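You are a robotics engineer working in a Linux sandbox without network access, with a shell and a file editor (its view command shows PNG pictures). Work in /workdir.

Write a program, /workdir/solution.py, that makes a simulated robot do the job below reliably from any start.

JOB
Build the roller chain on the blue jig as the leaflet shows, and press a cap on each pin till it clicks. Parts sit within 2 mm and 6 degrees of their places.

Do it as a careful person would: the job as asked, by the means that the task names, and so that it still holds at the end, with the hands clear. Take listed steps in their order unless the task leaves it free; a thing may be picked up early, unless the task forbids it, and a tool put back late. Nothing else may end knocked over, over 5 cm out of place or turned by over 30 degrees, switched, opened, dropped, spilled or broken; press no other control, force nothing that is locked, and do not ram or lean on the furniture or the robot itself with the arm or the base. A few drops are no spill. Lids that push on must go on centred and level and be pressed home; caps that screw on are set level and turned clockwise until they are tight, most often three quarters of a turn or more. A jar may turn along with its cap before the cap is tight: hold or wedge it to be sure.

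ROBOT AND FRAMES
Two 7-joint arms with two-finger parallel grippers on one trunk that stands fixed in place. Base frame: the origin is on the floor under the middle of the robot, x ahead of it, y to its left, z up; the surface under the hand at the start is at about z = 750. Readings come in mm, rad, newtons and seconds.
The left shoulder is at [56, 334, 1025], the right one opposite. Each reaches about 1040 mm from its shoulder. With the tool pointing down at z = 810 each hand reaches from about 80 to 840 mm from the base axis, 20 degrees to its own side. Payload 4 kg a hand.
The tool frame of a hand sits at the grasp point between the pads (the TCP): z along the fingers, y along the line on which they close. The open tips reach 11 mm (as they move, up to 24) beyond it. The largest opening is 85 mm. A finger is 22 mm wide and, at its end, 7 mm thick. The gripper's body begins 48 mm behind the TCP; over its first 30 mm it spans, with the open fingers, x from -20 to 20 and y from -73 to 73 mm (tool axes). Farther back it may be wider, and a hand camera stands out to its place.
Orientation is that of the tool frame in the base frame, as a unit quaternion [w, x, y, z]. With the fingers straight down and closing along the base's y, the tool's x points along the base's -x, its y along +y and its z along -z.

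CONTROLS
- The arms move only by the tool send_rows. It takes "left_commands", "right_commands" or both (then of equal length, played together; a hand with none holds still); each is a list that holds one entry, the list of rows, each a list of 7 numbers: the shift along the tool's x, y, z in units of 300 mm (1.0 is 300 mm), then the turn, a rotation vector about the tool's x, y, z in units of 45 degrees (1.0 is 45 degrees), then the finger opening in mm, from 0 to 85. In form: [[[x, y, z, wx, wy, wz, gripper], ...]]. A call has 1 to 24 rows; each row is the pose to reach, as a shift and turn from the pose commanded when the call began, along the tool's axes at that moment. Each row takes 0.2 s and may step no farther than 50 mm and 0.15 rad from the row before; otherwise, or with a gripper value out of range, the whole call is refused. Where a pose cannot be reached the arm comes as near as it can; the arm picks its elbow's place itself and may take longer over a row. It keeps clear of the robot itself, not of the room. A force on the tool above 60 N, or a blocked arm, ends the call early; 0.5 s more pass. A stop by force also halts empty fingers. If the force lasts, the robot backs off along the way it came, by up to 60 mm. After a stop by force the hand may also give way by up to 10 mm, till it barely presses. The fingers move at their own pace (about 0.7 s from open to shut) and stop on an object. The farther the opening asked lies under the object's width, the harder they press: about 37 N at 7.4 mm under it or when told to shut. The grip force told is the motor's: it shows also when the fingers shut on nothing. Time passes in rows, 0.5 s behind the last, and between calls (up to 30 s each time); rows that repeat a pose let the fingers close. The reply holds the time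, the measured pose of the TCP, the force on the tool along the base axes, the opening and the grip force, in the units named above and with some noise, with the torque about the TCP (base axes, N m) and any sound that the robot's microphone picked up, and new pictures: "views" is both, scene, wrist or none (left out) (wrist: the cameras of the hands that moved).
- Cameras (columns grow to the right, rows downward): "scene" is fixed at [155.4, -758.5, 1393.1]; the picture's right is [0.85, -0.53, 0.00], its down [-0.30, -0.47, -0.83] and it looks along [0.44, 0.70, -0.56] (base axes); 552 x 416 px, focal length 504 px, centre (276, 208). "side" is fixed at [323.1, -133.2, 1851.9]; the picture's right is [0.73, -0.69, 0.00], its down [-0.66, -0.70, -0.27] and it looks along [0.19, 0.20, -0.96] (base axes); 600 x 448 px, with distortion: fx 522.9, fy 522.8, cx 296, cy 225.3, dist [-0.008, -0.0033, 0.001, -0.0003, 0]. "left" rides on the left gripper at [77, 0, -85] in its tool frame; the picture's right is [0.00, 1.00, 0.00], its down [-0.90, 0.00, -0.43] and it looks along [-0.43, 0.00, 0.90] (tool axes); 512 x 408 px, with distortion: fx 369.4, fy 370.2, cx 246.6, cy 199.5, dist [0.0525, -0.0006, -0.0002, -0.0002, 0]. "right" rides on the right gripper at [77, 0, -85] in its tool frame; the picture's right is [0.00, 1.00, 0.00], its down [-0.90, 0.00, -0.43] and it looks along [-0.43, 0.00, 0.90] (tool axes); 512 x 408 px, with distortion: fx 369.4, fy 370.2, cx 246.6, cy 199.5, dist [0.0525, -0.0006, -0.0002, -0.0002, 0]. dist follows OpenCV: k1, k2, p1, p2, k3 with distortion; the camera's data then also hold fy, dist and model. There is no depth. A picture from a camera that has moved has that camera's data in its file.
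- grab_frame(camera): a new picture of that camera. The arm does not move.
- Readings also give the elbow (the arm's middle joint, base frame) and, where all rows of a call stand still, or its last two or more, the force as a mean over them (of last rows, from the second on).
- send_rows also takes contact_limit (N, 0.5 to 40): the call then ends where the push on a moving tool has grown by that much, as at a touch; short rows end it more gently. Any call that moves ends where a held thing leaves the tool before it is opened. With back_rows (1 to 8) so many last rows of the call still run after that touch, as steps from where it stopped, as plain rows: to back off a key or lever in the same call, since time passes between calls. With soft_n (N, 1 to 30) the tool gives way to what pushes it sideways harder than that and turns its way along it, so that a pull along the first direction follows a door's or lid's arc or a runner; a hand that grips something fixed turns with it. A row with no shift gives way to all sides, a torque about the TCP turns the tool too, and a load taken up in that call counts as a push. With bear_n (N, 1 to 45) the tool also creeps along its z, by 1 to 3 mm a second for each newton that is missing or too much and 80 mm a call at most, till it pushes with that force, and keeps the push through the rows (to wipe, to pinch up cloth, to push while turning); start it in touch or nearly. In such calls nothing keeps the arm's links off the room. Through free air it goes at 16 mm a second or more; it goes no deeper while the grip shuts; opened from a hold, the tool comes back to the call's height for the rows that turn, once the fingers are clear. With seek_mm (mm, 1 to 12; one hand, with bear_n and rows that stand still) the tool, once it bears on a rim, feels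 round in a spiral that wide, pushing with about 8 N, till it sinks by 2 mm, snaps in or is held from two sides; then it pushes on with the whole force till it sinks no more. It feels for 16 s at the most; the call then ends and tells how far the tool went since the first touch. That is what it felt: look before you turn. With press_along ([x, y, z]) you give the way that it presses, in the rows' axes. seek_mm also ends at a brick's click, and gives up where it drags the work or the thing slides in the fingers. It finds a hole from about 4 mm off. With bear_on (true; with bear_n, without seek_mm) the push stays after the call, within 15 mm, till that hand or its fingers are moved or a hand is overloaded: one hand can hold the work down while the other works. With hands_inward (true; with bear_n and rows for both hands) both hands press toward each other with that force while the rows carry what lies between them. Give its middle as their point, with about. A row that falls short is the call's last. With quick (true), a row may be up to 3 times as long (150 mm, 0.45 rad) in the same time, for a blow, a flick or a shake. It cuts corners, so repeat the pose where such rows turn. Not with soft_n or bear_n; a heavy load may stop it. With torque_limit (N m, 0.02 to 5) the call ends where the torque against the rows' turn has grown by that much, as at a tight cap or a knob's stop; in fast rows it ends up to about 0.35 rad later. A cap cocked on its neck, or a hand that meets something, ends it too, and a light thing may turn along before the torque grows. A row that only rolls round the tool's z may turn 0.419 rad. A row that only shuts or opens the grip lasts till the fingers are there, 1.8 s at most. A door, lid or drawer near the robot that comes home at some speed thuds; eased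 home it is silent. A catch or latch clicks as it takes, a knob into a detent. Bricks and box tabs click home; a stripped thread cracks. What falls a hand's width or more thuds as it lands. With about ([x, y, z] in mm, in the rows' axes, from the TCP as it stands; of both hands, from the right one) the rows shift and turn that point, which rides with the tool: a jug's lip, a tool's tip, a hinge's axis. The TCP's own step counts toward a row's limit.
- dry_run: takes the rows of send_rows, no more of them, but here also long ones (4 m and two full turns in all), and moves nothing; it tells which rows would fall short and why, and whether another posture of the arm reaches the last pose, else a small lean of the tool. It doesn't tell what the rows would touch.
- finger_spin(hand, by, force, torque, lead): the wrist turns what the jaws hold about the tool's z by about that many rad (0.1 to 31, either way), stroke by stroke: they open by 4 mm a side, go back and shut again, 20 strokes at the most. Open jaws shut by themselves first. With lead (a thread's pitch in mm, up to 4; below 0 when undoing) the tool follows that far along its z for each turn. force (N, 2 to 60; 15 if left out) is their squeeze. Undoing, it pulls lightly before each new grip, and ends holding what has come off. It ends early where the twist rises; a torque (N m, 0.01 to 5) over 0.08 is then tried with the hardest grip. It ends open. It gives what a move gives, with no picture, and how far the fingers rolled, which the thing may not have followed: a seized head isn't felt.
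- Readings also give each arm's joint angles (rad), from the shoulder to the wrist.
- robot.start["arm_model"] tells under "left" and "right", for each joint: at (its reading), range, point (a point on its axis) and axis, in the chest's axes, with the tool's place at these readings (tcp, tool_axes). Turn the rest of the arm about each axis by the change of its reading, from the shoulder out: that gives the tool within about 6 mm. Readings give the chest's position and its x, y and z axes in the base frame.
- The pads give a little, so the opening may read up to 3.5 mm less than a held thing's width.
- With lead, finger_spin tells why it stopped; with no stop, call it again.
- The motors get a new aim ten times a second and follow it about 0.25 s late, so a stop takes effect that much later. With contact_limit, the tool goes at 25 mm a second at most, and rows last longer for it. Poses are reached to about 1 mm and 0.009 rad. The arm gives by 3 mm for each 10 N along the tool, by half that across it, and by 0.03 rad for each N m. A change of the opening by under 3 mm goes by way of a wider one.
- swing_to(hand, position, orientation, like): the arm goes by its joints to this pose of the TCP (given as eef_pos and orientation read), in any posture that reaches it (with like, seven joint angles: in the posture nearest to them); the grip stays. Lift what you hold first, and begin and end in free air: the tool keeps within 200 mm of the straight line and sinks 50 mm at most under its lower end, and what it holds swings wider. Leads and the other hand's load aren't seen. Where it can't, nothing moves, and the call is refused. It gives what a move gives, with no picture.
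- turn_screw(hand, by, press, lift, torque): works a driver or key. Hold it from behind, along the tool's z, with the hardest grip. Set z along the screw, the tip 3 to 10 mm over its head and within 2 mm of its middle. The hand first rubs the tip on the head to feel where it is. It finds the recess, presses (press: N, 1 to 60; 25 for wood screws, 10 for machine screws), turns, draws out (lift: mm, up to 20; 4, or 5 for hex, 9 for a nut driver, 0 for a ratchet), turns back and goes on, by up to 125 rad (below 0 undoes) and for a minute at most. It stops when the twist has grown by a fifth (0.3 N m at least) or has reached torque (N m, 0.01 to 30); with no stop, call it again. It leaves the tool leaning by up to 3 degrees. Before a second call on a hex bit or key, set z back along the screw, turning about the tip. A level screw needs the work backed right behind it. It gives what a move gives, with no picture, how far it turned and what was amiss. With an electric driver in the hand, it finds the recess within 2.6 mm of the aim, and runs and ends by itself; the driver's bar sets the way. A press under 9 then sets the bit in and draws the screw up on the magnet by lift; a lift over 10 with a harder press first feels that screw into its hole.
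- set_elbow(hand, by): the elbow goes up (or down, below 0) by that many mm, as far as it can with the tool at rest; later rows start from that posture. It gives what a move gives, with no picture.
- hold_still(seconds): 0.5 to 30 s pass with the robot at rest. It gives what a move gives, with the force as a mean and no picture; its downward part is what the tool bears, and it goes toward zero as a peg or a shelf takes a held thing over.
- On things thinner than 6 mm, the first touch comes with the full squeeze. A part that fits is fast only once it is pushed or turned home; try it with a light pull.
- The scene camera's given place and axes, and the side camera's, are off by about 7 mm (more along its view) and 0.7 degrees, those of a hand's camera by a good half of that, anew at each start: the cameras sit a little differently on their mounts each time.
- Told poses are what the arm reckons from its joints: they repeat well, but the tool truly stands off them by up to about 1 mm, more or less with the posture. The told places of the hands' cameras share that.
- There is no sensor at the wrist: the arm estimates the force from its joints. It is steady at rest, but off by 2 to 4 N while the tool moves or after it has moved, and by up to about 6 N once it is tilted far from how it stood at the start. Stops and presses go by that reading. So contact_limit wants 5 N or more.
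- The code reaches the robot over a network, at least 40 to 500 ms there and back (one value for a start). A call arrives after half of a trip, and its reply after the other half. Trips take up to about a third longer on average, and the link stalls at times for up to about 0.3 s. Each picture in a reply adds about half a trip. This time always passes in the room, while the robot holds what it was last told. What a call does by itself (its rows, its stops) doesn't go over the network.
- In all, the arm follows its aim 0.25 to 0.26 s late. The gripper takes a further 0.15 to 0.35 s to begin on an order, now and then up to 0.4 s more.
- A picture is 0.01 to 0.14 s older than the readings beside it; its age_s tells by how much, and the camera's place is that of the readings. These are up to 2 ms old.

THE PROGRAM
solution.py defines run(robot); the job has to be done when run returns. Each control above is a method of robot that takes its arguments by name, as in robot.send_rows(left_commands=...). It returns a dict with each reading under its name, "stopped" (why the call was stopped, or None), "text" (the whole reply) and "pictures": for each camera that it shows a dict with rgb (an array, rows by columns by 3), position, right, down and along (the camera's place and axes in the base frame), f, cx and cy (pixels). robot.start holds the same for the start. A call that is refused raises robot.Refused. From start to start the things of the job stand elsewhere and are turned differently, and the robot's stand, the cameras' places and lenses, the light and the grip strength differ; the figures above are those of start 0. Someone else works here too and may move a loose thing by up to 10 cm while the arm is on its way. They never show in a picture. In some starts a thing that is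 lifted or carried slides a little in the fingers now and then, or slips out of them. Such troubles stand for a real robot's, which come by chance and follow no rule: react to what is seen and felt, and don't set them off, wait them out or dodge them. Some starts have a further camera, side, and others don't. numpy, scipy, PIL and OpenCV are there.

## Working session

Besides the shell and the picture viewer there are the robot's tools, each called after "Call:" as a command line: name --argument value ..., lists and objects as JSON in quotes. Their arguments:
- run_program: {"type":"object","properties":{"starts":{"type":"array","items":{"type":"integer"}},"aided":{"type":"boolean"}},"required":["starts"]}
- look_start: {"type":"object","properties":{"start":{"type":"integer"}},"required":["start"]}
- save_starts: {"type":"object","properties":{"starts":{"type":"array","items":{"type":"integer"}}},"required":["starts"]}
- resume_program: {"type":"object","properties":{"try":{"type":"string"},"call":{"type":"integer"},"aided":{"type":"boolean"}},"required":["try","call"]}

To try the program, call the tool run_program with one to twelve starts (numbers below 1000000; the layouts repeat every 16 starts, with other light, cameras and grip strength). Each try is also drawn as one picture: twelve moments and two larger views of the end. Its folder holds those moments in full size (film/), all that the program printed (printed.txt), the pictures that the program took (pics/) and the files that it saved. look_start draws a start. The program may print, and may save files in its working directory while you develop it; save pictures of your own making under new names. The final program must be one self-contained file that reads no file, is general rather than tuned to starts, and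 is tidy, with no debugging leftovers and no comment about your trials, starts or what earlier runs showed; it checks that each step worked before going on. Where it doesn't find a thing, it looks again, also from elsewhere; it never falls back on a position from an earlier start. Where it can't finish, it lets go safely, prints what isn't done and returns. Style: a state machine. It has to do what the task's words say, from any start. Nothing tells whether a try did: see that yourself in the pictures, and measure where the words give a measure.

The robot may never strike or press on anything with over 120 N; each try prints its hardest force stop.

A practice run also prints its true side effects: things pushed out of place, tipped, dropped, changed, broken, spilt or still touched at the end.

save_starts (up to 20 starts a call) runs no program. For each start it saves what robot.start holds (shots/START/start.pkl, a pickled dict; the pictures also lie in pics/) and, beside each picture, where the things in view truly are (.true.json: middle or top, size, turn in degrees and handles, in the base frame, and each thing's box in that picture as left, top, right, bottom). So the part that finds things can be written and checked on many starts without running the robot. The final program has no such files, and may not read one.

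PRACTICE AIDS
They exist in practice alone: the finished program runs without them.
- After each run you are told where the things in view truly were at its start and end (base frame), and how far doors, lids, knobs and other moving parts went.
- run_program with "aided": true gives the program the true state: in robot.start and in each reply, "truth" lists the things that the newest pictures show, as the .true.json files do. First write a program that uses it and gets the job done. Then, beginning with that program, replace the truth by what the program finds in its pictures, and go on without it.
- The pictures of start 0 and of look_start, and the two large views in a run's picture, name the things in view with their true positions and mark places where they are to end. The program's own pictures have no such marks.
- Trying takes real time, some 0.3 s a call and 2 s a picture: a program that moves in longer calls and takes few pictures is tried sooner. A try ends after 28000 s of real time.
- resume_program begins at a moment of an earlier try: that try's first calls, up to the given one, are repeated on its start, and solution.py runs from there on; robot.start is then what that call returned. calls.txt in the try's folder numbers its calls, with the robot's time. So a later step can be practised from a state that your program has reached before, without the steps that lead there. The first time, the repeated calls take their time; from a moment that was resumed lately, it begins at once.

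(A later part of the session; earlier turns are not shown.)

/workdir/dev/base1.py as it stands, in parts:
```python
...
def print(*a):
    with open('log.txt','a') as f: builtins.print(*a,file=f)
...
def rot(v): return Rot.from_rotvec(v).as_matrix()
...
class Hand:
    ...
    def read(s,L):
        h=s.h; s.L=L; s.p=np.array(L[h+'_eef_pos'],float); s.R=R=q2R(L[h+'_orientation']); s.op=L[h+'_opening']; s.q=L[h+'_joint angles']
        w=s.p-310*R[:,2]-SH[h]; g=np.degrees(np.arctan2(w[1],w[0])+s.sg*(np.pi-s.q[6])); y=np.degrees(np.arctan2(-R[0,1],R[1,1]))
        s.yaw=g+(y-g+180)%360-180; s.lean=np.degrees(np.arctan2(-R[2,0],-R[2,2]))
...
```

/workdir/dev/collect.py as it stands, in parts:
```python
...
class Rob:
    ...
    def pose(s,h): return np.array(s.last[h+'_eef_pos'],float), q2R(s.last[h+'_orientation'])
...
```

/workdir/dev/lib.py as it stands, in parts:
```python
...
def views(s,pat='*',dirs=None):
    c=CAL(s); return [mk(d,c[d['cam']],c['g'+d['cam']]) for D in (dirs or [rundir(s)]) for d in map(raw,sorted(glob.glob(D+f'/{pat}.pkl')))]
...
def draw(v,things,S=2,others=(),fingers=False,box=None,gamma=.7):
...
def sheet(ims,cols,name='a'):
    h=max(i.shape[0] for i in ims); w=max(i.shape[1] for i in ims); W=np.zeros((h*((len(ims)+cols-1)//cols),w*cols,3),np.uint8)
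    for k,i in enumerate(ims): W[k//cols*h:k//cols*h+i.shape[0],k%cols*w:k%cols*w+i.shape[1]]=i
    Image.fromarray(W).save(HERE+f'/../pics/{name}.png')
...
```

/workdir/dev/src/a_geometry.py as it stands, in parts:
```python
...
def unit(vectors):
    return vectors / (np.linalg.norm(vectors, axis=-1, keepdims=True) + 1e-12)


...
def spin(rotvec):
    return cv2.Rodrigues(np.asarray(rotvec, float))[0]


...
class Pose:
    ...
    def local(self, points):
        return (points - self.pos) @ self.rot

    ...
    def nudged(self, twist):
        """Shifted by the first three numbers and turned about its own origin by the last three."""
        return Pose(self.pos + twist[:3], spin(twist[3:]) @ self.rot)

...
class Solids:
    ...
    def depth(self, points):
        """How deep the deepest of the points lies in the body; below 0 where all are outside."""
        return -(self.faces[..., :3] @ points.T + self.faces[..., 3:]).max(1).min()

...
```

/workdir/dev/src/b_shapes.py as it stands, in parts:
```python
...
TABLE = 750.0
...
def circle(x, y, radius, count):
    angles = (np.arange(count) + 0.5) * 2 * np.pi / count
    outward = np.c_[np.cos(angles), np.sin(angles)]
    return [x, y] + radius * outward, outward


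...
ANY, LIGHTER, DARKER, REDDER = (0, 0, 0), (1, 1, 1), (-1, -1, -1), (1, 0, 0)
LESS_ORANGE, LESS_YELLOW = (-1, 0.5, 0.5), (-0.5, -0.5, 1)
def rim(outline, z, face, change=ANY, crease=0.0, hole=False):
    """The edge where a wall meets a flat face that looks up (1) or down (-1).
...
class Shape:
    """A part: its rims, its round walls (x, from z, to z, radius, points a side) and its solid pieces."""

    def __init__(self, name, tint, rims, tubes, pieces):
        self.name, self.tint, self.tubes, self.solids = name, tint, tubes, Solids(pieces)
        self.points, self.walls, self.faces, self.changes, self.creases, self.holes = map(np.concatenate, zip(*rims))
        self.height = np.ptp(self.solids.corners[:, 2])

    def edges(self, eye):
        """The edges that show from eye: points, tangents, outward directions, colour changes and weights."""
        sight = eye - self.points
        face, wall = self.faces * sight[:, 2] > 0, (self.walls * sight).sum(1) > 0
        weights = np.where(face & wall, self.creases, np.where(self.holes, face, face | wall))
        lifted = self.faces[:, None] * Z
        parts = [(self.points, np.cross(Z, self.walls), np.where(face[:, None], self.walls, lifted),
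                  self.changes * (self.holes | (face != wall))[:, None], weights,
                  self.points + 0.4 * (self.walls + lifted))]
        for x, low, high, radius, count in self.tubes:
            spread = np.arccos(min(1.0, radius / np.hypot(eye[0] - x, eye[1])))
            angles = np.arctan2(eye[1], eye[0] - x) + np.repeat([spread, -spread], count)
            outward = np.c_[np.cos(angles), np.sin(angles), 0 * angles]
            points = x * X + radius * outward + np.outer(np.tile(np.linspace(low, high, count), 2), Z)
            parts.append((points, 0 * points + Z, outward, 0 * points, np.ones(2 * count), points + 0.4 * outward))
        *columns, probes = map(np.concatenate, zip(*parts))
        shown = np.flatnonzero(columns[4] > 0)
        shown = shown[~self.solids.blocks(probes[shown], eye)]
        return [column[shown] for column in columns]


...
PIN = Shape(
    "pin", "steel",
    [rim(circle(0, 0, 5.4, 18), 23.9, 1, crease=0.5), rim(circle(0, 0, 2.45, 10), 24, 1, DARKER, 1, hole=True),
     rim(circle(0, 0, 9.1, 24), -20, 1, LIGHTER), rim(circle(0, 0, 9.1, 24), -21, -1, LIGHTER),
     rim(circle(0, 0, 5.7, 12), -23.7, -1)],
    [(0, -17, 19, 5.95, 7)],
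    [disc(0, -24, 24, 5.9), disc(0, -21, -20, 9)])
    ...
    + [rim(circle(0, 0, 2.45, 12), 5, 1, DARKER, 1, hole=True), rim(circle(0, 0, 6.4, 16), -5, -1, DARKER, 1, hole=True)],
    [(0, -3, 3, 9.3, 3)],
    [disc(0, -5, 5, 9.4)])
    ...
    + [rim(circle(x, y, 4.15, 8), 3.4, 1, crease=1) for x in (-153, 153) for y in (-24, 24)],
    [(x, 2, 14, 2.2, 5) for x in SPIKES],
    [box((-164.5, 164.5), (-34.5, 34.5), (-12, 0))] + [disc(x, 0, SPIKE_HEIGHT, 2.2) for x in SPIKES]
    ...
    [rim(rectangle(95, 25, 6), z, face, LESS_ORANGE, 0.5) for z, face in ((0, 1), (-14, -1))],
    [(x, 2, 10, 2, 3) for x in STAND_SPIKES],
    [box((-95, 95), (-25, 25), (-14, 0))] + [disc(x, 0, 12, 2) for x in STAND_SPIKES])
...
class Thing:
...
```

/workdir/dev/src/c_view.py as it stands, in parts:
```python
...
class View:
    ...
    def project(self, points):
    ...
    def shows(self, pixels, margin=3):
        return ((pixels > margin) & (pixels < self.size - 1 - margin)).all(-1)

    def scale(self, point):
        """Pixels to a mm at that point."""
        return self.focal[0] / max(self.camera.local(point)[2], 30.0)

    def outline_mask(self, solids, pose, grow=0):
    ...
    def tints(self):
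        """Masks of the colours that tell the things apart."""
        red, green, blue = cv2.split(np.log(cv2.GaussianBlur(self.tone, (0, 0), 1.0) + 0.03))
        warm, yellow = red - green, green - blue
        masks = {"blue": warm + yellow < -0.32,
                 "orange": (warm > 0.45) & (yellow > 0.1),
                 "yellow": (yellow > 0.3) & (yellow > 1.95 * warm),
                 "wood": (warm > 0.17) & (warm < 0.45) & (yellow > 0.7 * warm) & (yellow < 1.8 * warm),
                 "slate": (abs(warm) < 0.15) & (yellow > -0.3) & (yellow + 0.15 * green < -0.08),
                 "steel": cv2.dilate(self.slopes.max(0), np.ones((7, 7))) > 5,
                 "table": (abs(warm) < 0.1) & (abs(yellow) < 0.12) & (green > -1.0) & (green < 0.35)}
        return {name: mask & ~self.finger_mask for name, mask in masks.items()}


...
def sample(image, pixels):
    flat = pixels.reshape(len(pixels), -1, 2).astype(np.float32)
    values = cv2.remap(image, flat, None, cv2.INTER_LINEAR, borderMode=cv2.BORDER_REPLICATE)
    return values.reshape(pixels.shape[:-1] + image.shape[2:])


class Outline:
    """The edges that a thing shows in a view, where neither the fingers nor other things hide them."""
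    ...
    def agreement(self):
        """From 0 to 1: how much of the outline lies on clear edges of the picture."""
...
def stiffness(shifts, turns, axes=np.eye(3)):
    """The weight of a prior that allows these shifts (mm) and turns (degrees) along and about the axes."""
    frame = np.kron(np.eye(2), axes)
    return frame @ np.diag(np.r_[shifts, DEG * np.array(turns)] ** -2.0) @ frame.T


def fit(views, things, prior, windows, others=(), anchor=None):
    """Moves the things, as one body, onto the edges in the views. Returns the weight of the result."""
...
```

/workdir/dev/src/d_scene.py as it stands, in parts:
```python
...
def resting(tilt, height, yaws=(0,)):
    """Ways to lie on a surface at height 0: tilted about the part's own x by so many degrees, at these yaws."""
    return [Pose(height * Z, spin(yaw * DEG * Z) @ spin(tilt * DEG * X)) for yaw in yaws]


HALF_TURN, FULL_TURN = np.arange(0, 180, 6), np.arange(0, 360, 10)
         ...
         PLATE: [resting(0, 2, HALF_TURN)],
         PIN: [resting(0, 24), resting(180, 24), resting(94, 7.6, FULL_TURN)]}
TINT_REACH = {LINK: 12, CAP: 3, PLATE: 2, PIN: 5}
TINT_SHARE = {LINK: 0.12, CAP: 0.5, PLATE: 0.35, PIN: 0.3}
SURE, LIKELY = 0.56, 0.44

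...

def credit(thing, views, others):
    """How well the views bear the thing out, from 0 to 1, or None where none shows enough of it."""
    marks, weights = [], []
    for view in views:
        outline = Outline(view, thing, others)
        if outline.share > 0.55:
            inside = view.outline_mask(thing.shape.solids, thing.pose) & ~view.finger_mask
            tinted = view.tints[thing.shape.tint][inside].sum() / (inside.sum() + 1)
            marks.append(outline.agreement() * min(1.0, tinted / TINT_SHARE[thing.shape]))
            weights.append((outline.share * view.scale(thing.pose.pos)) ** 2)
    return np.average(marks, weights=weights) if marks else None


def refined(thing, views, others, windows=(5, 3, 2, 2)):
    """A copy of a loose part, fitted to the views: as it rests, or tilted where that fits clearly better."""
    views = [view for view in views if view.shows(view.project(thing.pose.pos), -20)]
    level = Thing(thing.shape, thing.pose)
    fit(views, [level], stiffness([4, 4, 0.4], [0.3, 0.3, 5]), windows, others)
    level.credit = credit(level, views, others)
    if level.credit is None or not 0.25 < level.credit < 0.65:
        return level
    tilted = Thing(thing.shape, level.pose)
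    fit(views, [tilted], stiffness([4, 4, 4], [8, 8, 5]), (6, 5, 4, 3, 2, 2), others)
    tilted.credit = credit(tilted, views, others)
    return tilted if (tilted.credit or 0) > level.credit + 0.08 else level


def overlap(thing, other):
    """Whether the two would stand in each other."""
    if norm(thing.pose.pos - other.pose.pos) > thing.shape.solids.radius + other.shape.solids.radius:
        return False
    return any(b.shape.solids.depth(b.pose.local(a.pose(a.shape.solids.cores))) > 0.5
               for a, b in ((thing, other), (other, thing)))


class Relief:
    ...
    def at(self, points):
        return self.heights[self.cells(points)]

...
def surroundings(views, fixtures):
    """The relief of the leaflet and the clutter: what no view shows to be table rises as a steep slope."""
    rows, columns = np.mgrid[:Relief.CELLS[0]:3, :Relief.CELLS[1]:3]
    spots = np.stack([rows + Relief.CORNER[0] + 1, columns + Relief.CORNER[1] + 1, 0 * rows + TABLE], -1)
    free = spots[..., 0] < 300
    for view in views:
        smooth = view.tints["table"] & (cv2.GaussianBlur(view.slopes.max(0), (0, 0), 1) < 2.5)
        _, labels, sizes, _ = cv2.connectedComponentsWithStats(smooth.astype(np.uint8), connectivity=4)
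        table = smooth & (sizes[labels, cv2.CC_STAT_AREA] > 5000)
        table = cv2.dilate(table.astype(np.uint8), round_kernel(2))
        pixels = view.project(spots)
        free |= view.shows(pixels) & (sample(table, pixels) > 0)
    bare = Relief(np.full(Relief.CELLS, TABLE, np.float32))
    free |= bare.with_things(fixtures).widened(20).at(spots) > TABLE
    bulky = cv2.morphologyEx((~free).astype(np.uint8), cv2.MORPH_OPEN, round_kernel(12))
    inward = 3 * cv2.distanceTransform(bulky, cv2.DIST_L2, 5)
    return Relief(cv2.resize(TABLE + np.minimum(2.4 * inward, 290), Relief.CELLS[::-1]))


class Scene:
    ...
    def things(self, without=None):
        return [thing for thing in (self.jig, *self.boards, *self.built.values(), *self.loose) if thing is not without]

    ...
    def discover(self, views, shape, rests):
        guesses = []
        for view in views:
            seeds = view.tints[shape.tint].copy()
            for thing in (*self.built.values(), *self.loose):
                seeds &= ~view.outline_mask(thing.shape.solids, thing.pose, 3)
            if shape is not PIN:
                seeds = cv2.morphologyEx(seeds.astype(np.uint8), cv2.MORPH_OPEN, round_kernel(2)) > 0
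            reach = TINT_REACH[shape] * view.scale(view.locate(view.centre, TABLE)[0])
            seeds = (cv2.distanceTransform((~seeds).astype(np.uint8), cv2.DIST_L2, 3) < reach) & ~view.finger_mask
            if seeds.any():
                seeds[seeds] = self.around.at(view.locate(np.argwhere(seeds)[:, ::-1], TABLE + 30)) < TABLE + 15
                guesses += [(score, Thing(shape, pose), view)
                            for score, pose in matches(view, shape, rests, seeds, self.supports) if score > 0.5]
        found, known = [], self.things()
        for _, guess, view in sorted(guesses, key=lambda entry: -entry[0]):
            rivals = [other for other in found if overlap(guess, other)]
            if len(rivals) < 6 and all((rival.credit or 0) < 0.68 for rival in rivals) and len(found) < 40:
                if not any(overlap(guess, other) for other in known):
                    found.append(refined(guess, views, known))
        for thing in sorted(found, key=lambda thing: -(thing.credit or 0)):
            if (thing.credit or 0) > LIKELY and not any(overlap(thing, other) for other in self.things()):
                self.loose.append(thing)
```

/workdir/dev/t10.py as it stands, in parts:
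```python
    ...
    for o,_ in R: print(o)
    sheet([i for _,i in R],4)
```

View /workdir/pics/a.png

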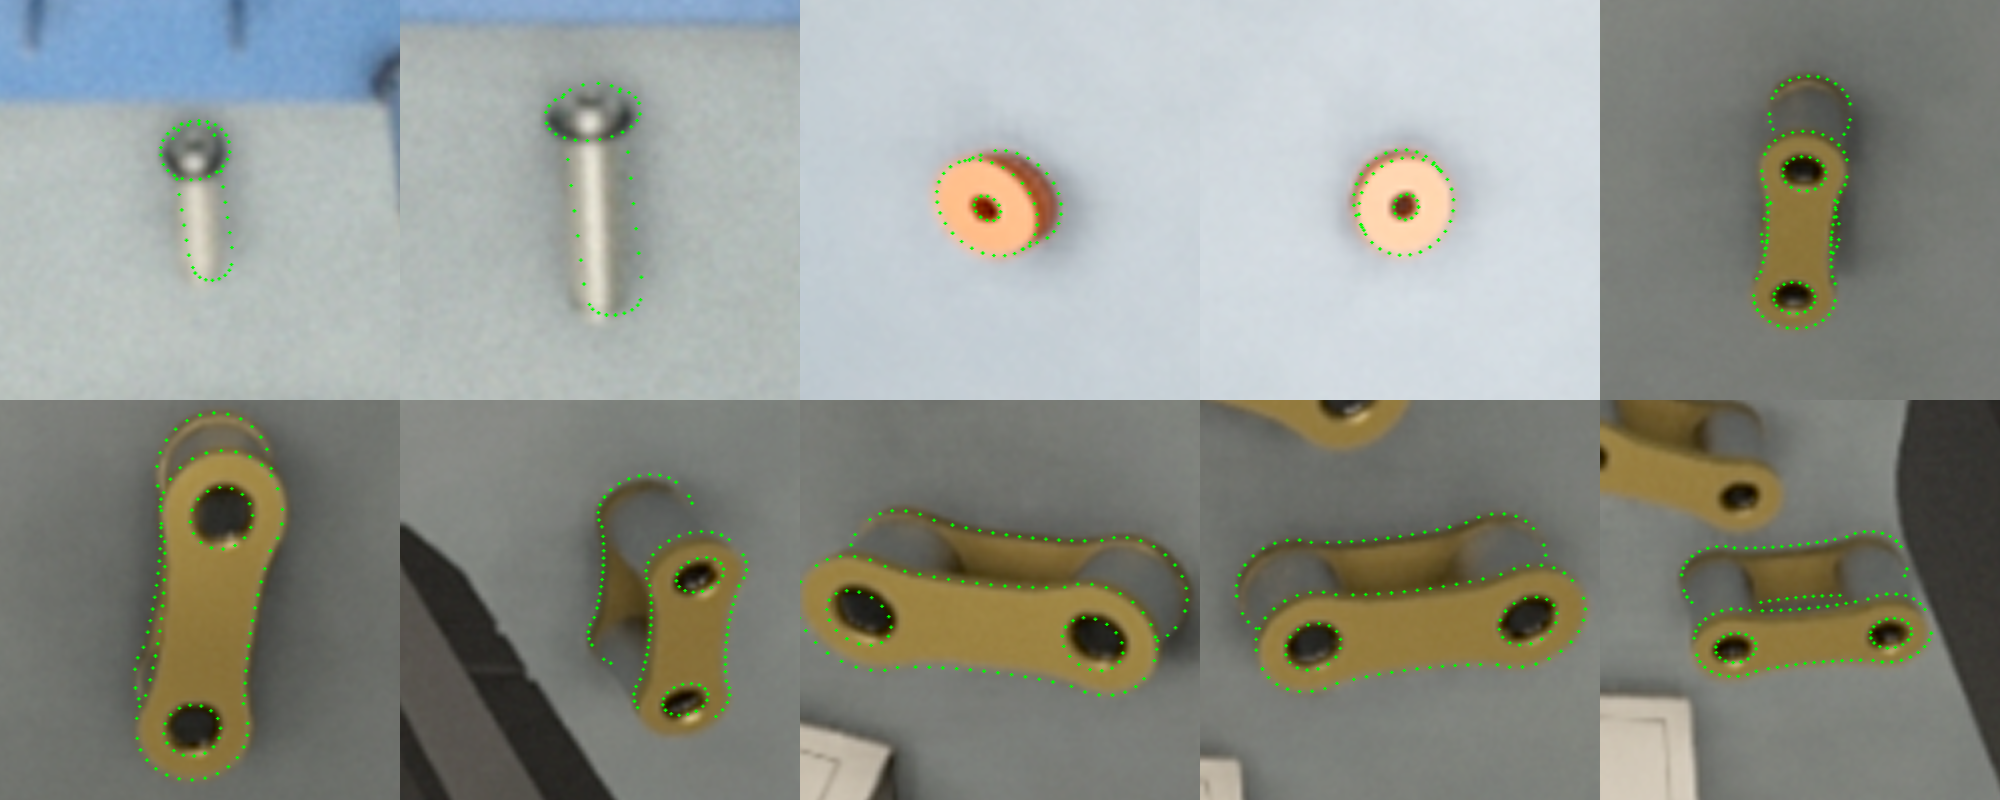

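```bash
cd /workdir/dev; python3 - <<'E'
p='src/b_shapes.py'; s=open(p).read()
s=s.replace("its round walls (x, from z, to z, radius, points a side)","its round walls (x, from z, to z, radius, points a side, change)")
s=s.replace("for x, low, high, radius, count in self.tubes","for x, low, high, radius, count, change in self.tubes")
s=s.replace("parts.append((points, 0 * points + Z, outward, 0 * points, np.ones(2 * count), points + 0.4 * outward))","parts.append((points, 0 * points + Z, outward, 0 * points + change, np.ones(2 * count),\n                          points + 0.4 * outward))")
s=s.replace("5.95, 7)]","5.95, 7, LIGHTER)]").replace("9.3, 3)]","9.3, 3, LESS_ORANGE)]").replace("2.2, 5) for","2.2, 5, ANY) for").replace("10, 2, 3) for","10, 2, 3, ANY) for")
s=s.replace("rim(circle(0, 0, 5.7, 12), -23.7, -1)]","rim(circle(0, 0, 5.6, 12), -23.8, -1, crease=0.5), rim(circle(0, 0, 2.45, 10), -24, -1, DARKER, 1, hole=True)]")
open(p,'w').write(s)
p='src/c_view.py'; s=open(p).read()
s=s.replace('''        warm, yellow = red - green, green - blue
''','''        warm, yellow = red - green, green - blue
        glare = (self.rgb[..., 0] > 242) & (warm + yellow > 0.1)
''')
s=s.replace('"orange": (warm > 0.45) & (yellow > 0.1),','"orange": (warm > 0.45) & (yellow > 0.1) | glare & (warm > 0.15),').replace('"yellow": (yellow > 0.3) & (yellow > 1.95 * warm),','"yellow": ((yellow > 0.3) | glare) & (yellow > 1.95 * warm),')
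open(p,'w').write(s)
p='src/d_scene.py'; s=open(p).read()
a=s.index('def credit('); b=s.index('def refined')
s=s[:a]+'''def credit(thing, views, others):
    """How well the views bear the thing out, from 0 to 1, or None where none shows enough of it."""
    marks, weights = [], []
    for view in views:
        share, seen = Outline(view, thing, others).share, copy(thing)
        if share > 0.55:
            fit([view], [seen], stiffness([1, 1, 0.1], [0.1, 0.1, 0.1]), (3, 2) if len(views) > 1 else (), others)
            inside = view.outline_mask(seen.shape.solids, seen.pose) & ~view.finger_mask
            tinted = view.tints[seen.shape.tint][inside].sum() / (inside.sum() + 1)
            marks.append(Outline(view, seen, others).agreement() * min(1.0, tinted / TINT_SHARE[seen.shape]))
            weights.append((share * view.scale(seen.pose.pos)) ** 2)
    return np.average(marks, weights=weights) if marks else None


'''+s[b:]
s=s.replace('''            if (thing.credit or 0) > LIKELY and not any(overlap(thing, other) for other in self.things()):
                self.loose.append(thing)''','''            apart = self.around.at(thing.pose.pos + np.c_[circle(0, 0, 12, 8)[0], np.zeros(8)]).max() < TABLE + 10
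            if (thing.credit or 0) > LIKELY and apart and not any(overlap(thing, other) for other in self.things()):
                self.loose.append(thing)''')
s=s.replace("SURE, LIKELY = 0.56, 0.44","SURE, LIKELY = 0.56, 0.38")
open(p,'w').write(s)
E
cat > t12.py <<'E'
from lib import *
ims=[]
V=views(1,'*survey')+views(1,'*_pin')+views(1,'*_jig')
for y in(80,90,100):
  r=refined(Thing(PIN,Pose([716,-124,757.6],spin(y*DEG*Z)@spin(94*DEG*X))),V,[]); print(r.credit,r.pose.pos,r.pose.rot[:,2])
for v in V:
    o=Outline(v,r)
    if o.share>.5:
        q=refined(r,[v],[]); ims.append(draw(v,[q],S=5/v.scale(r.pose.pos),box=150)); print(q.credit,q.pose.pos)
sheet(ims[:12],6)
E
python3 t12.py; export OMP_NUM_THREADS=1 OPENBLAS_NUM_THREADS=1; sed -i 's/sheet(\[i for _,i in R\],4)/sheet([i for _,i in R],4,"b")/' t10.py; python3 t10.py | grep -v "^[0-9]* t"
```

```text
0.36768205111654495 [ 715.64 -123.78  755.23] [ 0.99  0.07 -0.08]
0.3835495684335959 [ 715.76 -124.6   756.49] [ 1.    0.03 -0.07]
0.29228236450424766 [ 715.73 -123.57  756.41] [ 0.99  0.12 -0.07]
0.3988772442388049 [ 715.77 -123.74  756.4 ]
0.3883273128059141 [ 715.45 -123.91  756.36]
0.42571185037547066 [ 716.8  -122.48  756.29]
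0.43139256110427143 [ 711.27 -125.09  748.38]
0.5304101096122302 [ 716.2  -124.35  756.41]
0.3242857467470826 [ 714.34 -122.82  756.44]
0.3976017427122764 [ 715.66 -125.09  756.41]
0.3390724682011816 [ 715.41 -124.6   756.41]
   link 0.65/1 0.62/1 0.56/1 cap 0.82/1 0.81/1 0.80/1 0.79/1 plate 0.71/1 0.70/1 0.65/1 0.63/1 pin 0.69/1 0.67/1 0.58/1 0.57/1
   link 0.65/1 0.61/2 0.59/1 cap 0.76/1 0.72/1 0.69/1 0.69/1 plate 0.59/0 0.59/1 0.59/1 0.55/1 pin 0.60/0 0.54/1 0.54/1 0.39/2T94
   link 0.68/0 0.67/0 0.65/0 cap 0.80/1 0.79/1 0.78/1 0.75/1 plate 0.67/1 0.67/0 0.63/1 0.63/1 pin 0.71/0 0.68/1 0.56/1 0.56/1
   link 0.70/1 0.68/0 0.61/1 cap 0.80/1 0.78/1 0.75/0 0.74/1 plate 0.71/0 0.71/0 0.69/1 0.63/0 pin 0.60/1 0.56/1 0.51/0 0.44/0
   link 0.66/0 0.65/1 0.62/1 cap 0.82/0 0.81/1 0.81/0 0.80/0 plate 0.72/1 0.68/1 0.67/1 0.66/1 pin 0.67/0 0.54/1 0.53/1 0.49/1
   FALSE pin [ 486. -679.  758.] 0.39 tilt 94
   link 0.63/2 0.62/1 0.62/1 cap 0.84/1 0.79/1 0.78/1 0.76/1 plate 0.68/1 0.68/1 0.65/1 0.65/1 pin 0.70/1 0.62/0 0.60/0 0.56/1
   link 0.67/1 0.60/1 0.56/2 cap 0.84/1 0.82/1 0.82/1 0.81/1 plate 0.67/1 0.66/0 0.60/1 0.58/1 pin 0.60/1 0.58/1 0.54/0 0.52/2
   FALSE pin [539. 241. 788.] 0.40 tilt 0
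   link 0.68/1 0.67/1 0.64/1 cap 0.85/1 0.82/1 0.82/1 0.81/1 plate 0.72/0 0.68/1 0.65/1 0.64/1 pin 0.75/0 0.63/0 0.61/1 0.61/1
   FALSE pin [1133. -300.  758.] 0.54 tilt 99
   link 0.72/1 0.69/2 0.66/3 cap 0.85/1 0.84/1 0.83/2 0.83/2 plate 0.72/1 0.70/1 0.68/1 0.67/1 pin 0.68/2 0.66/0 0.60/1 0.56/2
   link 0.78/0 0.71/1 0.68/0 cap 0.87/0 0.85/1 0.84/0 0.82/1 plate 0.74/1 0.71/0 0.70/1 0.70/0 pin 0.68/1 0.62/1 0.61/1 0.60/1
   link 0.69/2 0.67/1 0.64/1 cap 0.81/1 0.81/1 0.81/1 0.80/1 plate 0.74/0 0.71/0 0.70/0 0.69/1 pin 0.73/1 0.63/1 0.61/1 0.61/2
   link 0.72/1 0.64/1 0.55/1 cap 0.76/1 0.75/2 0.73/1 0.72/1 plate 0.57/0 0.57/1 0.56/1 0.53/1 pin 0.63/0 0.57/1 0.52/1 0.51/1
   link 0.66/1 0.65/0 0.61/1 cap 0.82/1 0.80/0 0.79/1 0.78/0 plate 0.69/1 0.68/0 0.68/0 0.68/1 pin 0.67/1 0.67/1 0.60/0 0.52/1
   link 0.64/2 0.60/2 0.57/2 cap 0.85/1 0.84/1 0.84/2 0.83/1 plate 0.63/1 0.60/1 0.60/1 0.56/0 pin 0.65/1 0.61/2 0.60/1 0.56/1
   link 0.74/1 0.68/0 0.67/1 cap 0.83/1 0.83/1 0.83/1 0.82/1 plate 0.71/1 0.71/1 0.68/1 0.67/1 pin 0.72/1 0.72/1 0.68/1 0.57/1
```

View /workdir/pics/a.png

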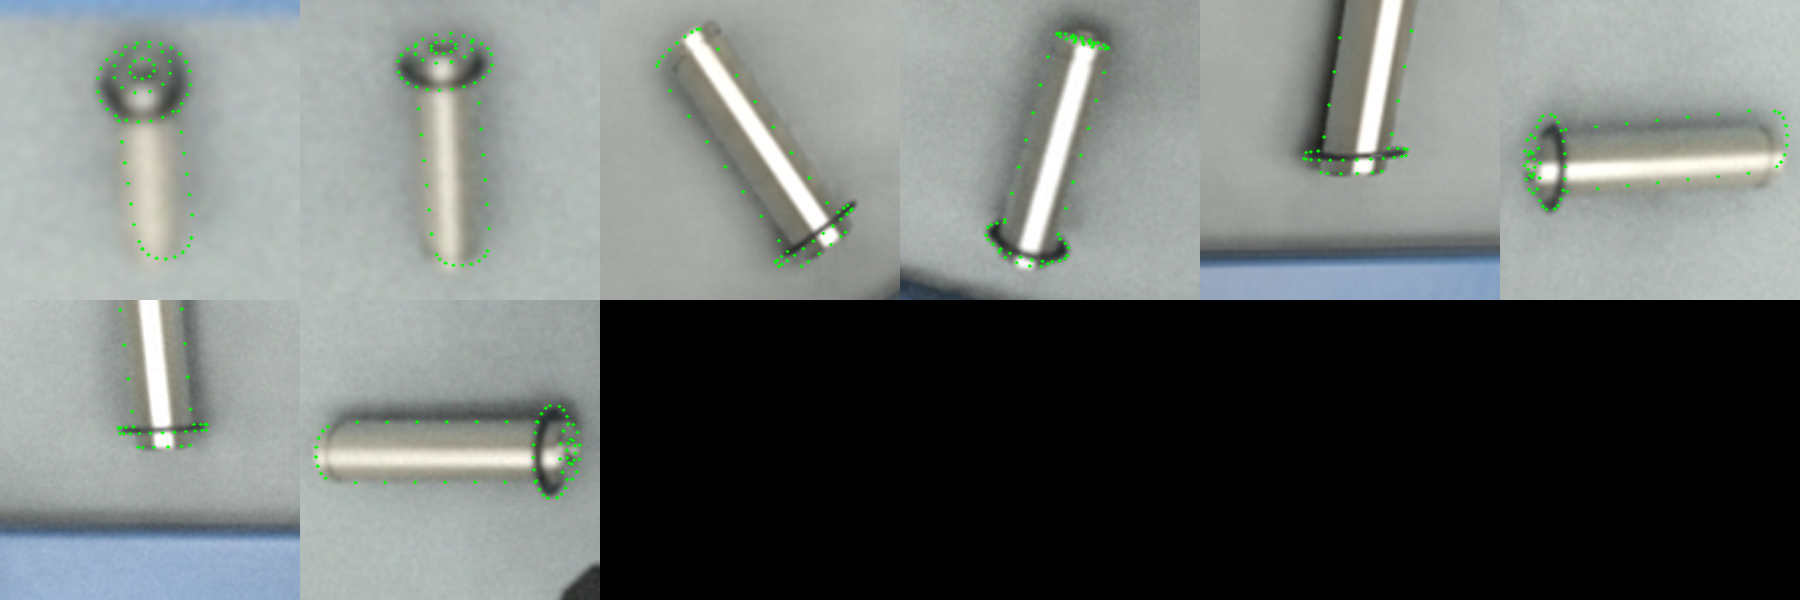

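```bash
cd /workdir/dev; python3 - <<'E'
p='src/d_scene.py'; s=open(p).read()
s=s.replace("resting(94, 7.6, FULL_TURN)","resting(93, 7, FULL_TURN)")
s=s.replace('''def credit(''','''def lies_down(thing):
    return abs(thing.pose.rot[2, 2]) < 0.6


def streak(view, pose):
    """From 0 to 1: how clearly a lying pin shows the bright streak that runs along its shaft."""
    axis = pose.rot[:, 2]
    aside = unit(np.cross(axis, view.camera.pos - pose.pos))
    pixels = view.project(pose.pos + np.arange(-12, 19, 2.0)[:, None, None] * axis + np.arange(-7, 7.1, 0.5)[:, None] * aside)
    patch = sample(view.light, pixels[view.shows(pixels).all(1) | (np.arange(len(pixels)) == 8)]).mean(-1)
    profile = patch.mean(0)
    ridge = profile.max() - max(profile[:profile.argmax() + 1].min(), profile[profile.argmax():].min())
    return ridge / (ridge + 10) * profile.var() / (patch.var(1).mean() + 1)


def credit(''')
s=s.replace('''            marks.append(Outline(view, seen, others).agreement() * min(1.0, tinted / TINT_SHARE[seen.shape]))
''','''            mark = Outline(view, seen, others).agreement() * min(1.0, tinted / TINT_SHARE[seen.shape])
            if seen.shape is PIN and lies_down(seen):
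                beyond = max(streak(view, seen.pose @ Pose(way * Z)) for way in (-42, 38))
                mark *= 0.9 + 0.6 * (streak(view, seen.pose) - beyond)
            marks.append(mark)
''')
a=s.index('def refined'); b=s.index('def overlap')
s=s[:a]+'''def refined(thing, views, others):
    """A copy of a loose part, fitted to the views: as it rests, or tilted where it may lean on something."""
    views = [view for view in views if view.shows(view.project(thing.pose.pos), -20)]
    level = Thing(thing.shape, thing.pose)
    fit(views, [level], stiffness([4, 4, 0.3], [0.3, 0.3, 5]), (5, 3, 2, 2), others)
    if level.shape is PIN and lies_down(level) and views:
        clip = level.pose @ Pose(-20 * Z)
        swung = [clip.nudged(np.r_[0, 0, 0, angle * DEG * Z]) @ Pose(20 * Z) for angle in range(-12, 13)]
        level.pose = max(swung, key=lambda pose: sum(streak(view, pose) for view in views))
        fit(views, [level], stiffness([1, 1, 0.2], [0.1, 0.1, 0.1]), (2, 2), others)
    level.credit = credit(level, views, others)
    corners = level.pose(level.shape.solids.corners)
    beside = any(other.shape.solids.depth(other.pose.local(corners)) > -10 for other in others)
    if level.credit is None or not 0.25 < level.credit < 0.65 or not beside:
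        return level
    tilted = Thing(thing.shape, level.pose)
    fit(views, [tilted], stiffness([4, 4, 4], [8, 8, 5]), (6, 5, 4, 3, 2, 2), others)
    tilted.credit = credit(tilted, views, others)
    sunk = tilted.pose(tilted.shape.solids.corners)[:, 2].min() < TABLE - 3
    return tilted if (tilted.credit or 0) > level.credit + 0.08 and not sunk else level


'''+s[b:]
s=s.replace("    bulky = cv2.morph","    free &= spots[..., 0] < 1000\n    bulky = cv2.morph").replace("SURE, LIKELY = 0.56, 0.38","SURE, LIKELY = 0.56, 0.42")
open(p,'w').write(s)
E
sed -i 's/757.6\]/757]/;s/94\*DEG/93*DEG/' t12.py; python3 t12.py; python3 - <<'E'
import sys; sys.path.insert(0,'/workdir/dev')
from lib import *
ims=[]
for s in range(16):
    im=np.array(Image.open(glob.glob(f'/workdir/shots/{s}/pics/*scene.png')[0]).convert('RGB')); ims.append(im[130:,150:])
sheet(ims,4,'b')
E
```

```text
0.4398437803026926 [ 716.21 -123.46  756.41] [ 1.    0.04 -0.05]
0.485783701501726 [ 715.71 -124.58  756.46] [ 1.    0.04 -0.05]
0.48229492330713974 [ 715.74 -124.64  756.44] [ 1.    0.04 -0.05]
0.4229333698749542 [ 716.13 -125.61  756.44]
0.4938143193721771 [ 715.9  -124.82  756.42]
0.6902022361755371 [ 717.08 -124.5   756.34]
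0.4119244217872619 [ 714.72 -123.63  756.37]
0.4621675610542297 [ 716.28 -124.31  756.44]
0.44965714216232305 [ 714.74 -125.24  756.37]
0.45351606607437134 [ 715.7  -124.27  756.44]
0.4761850833892822 [ 715.55 -124.58  756.38]
```

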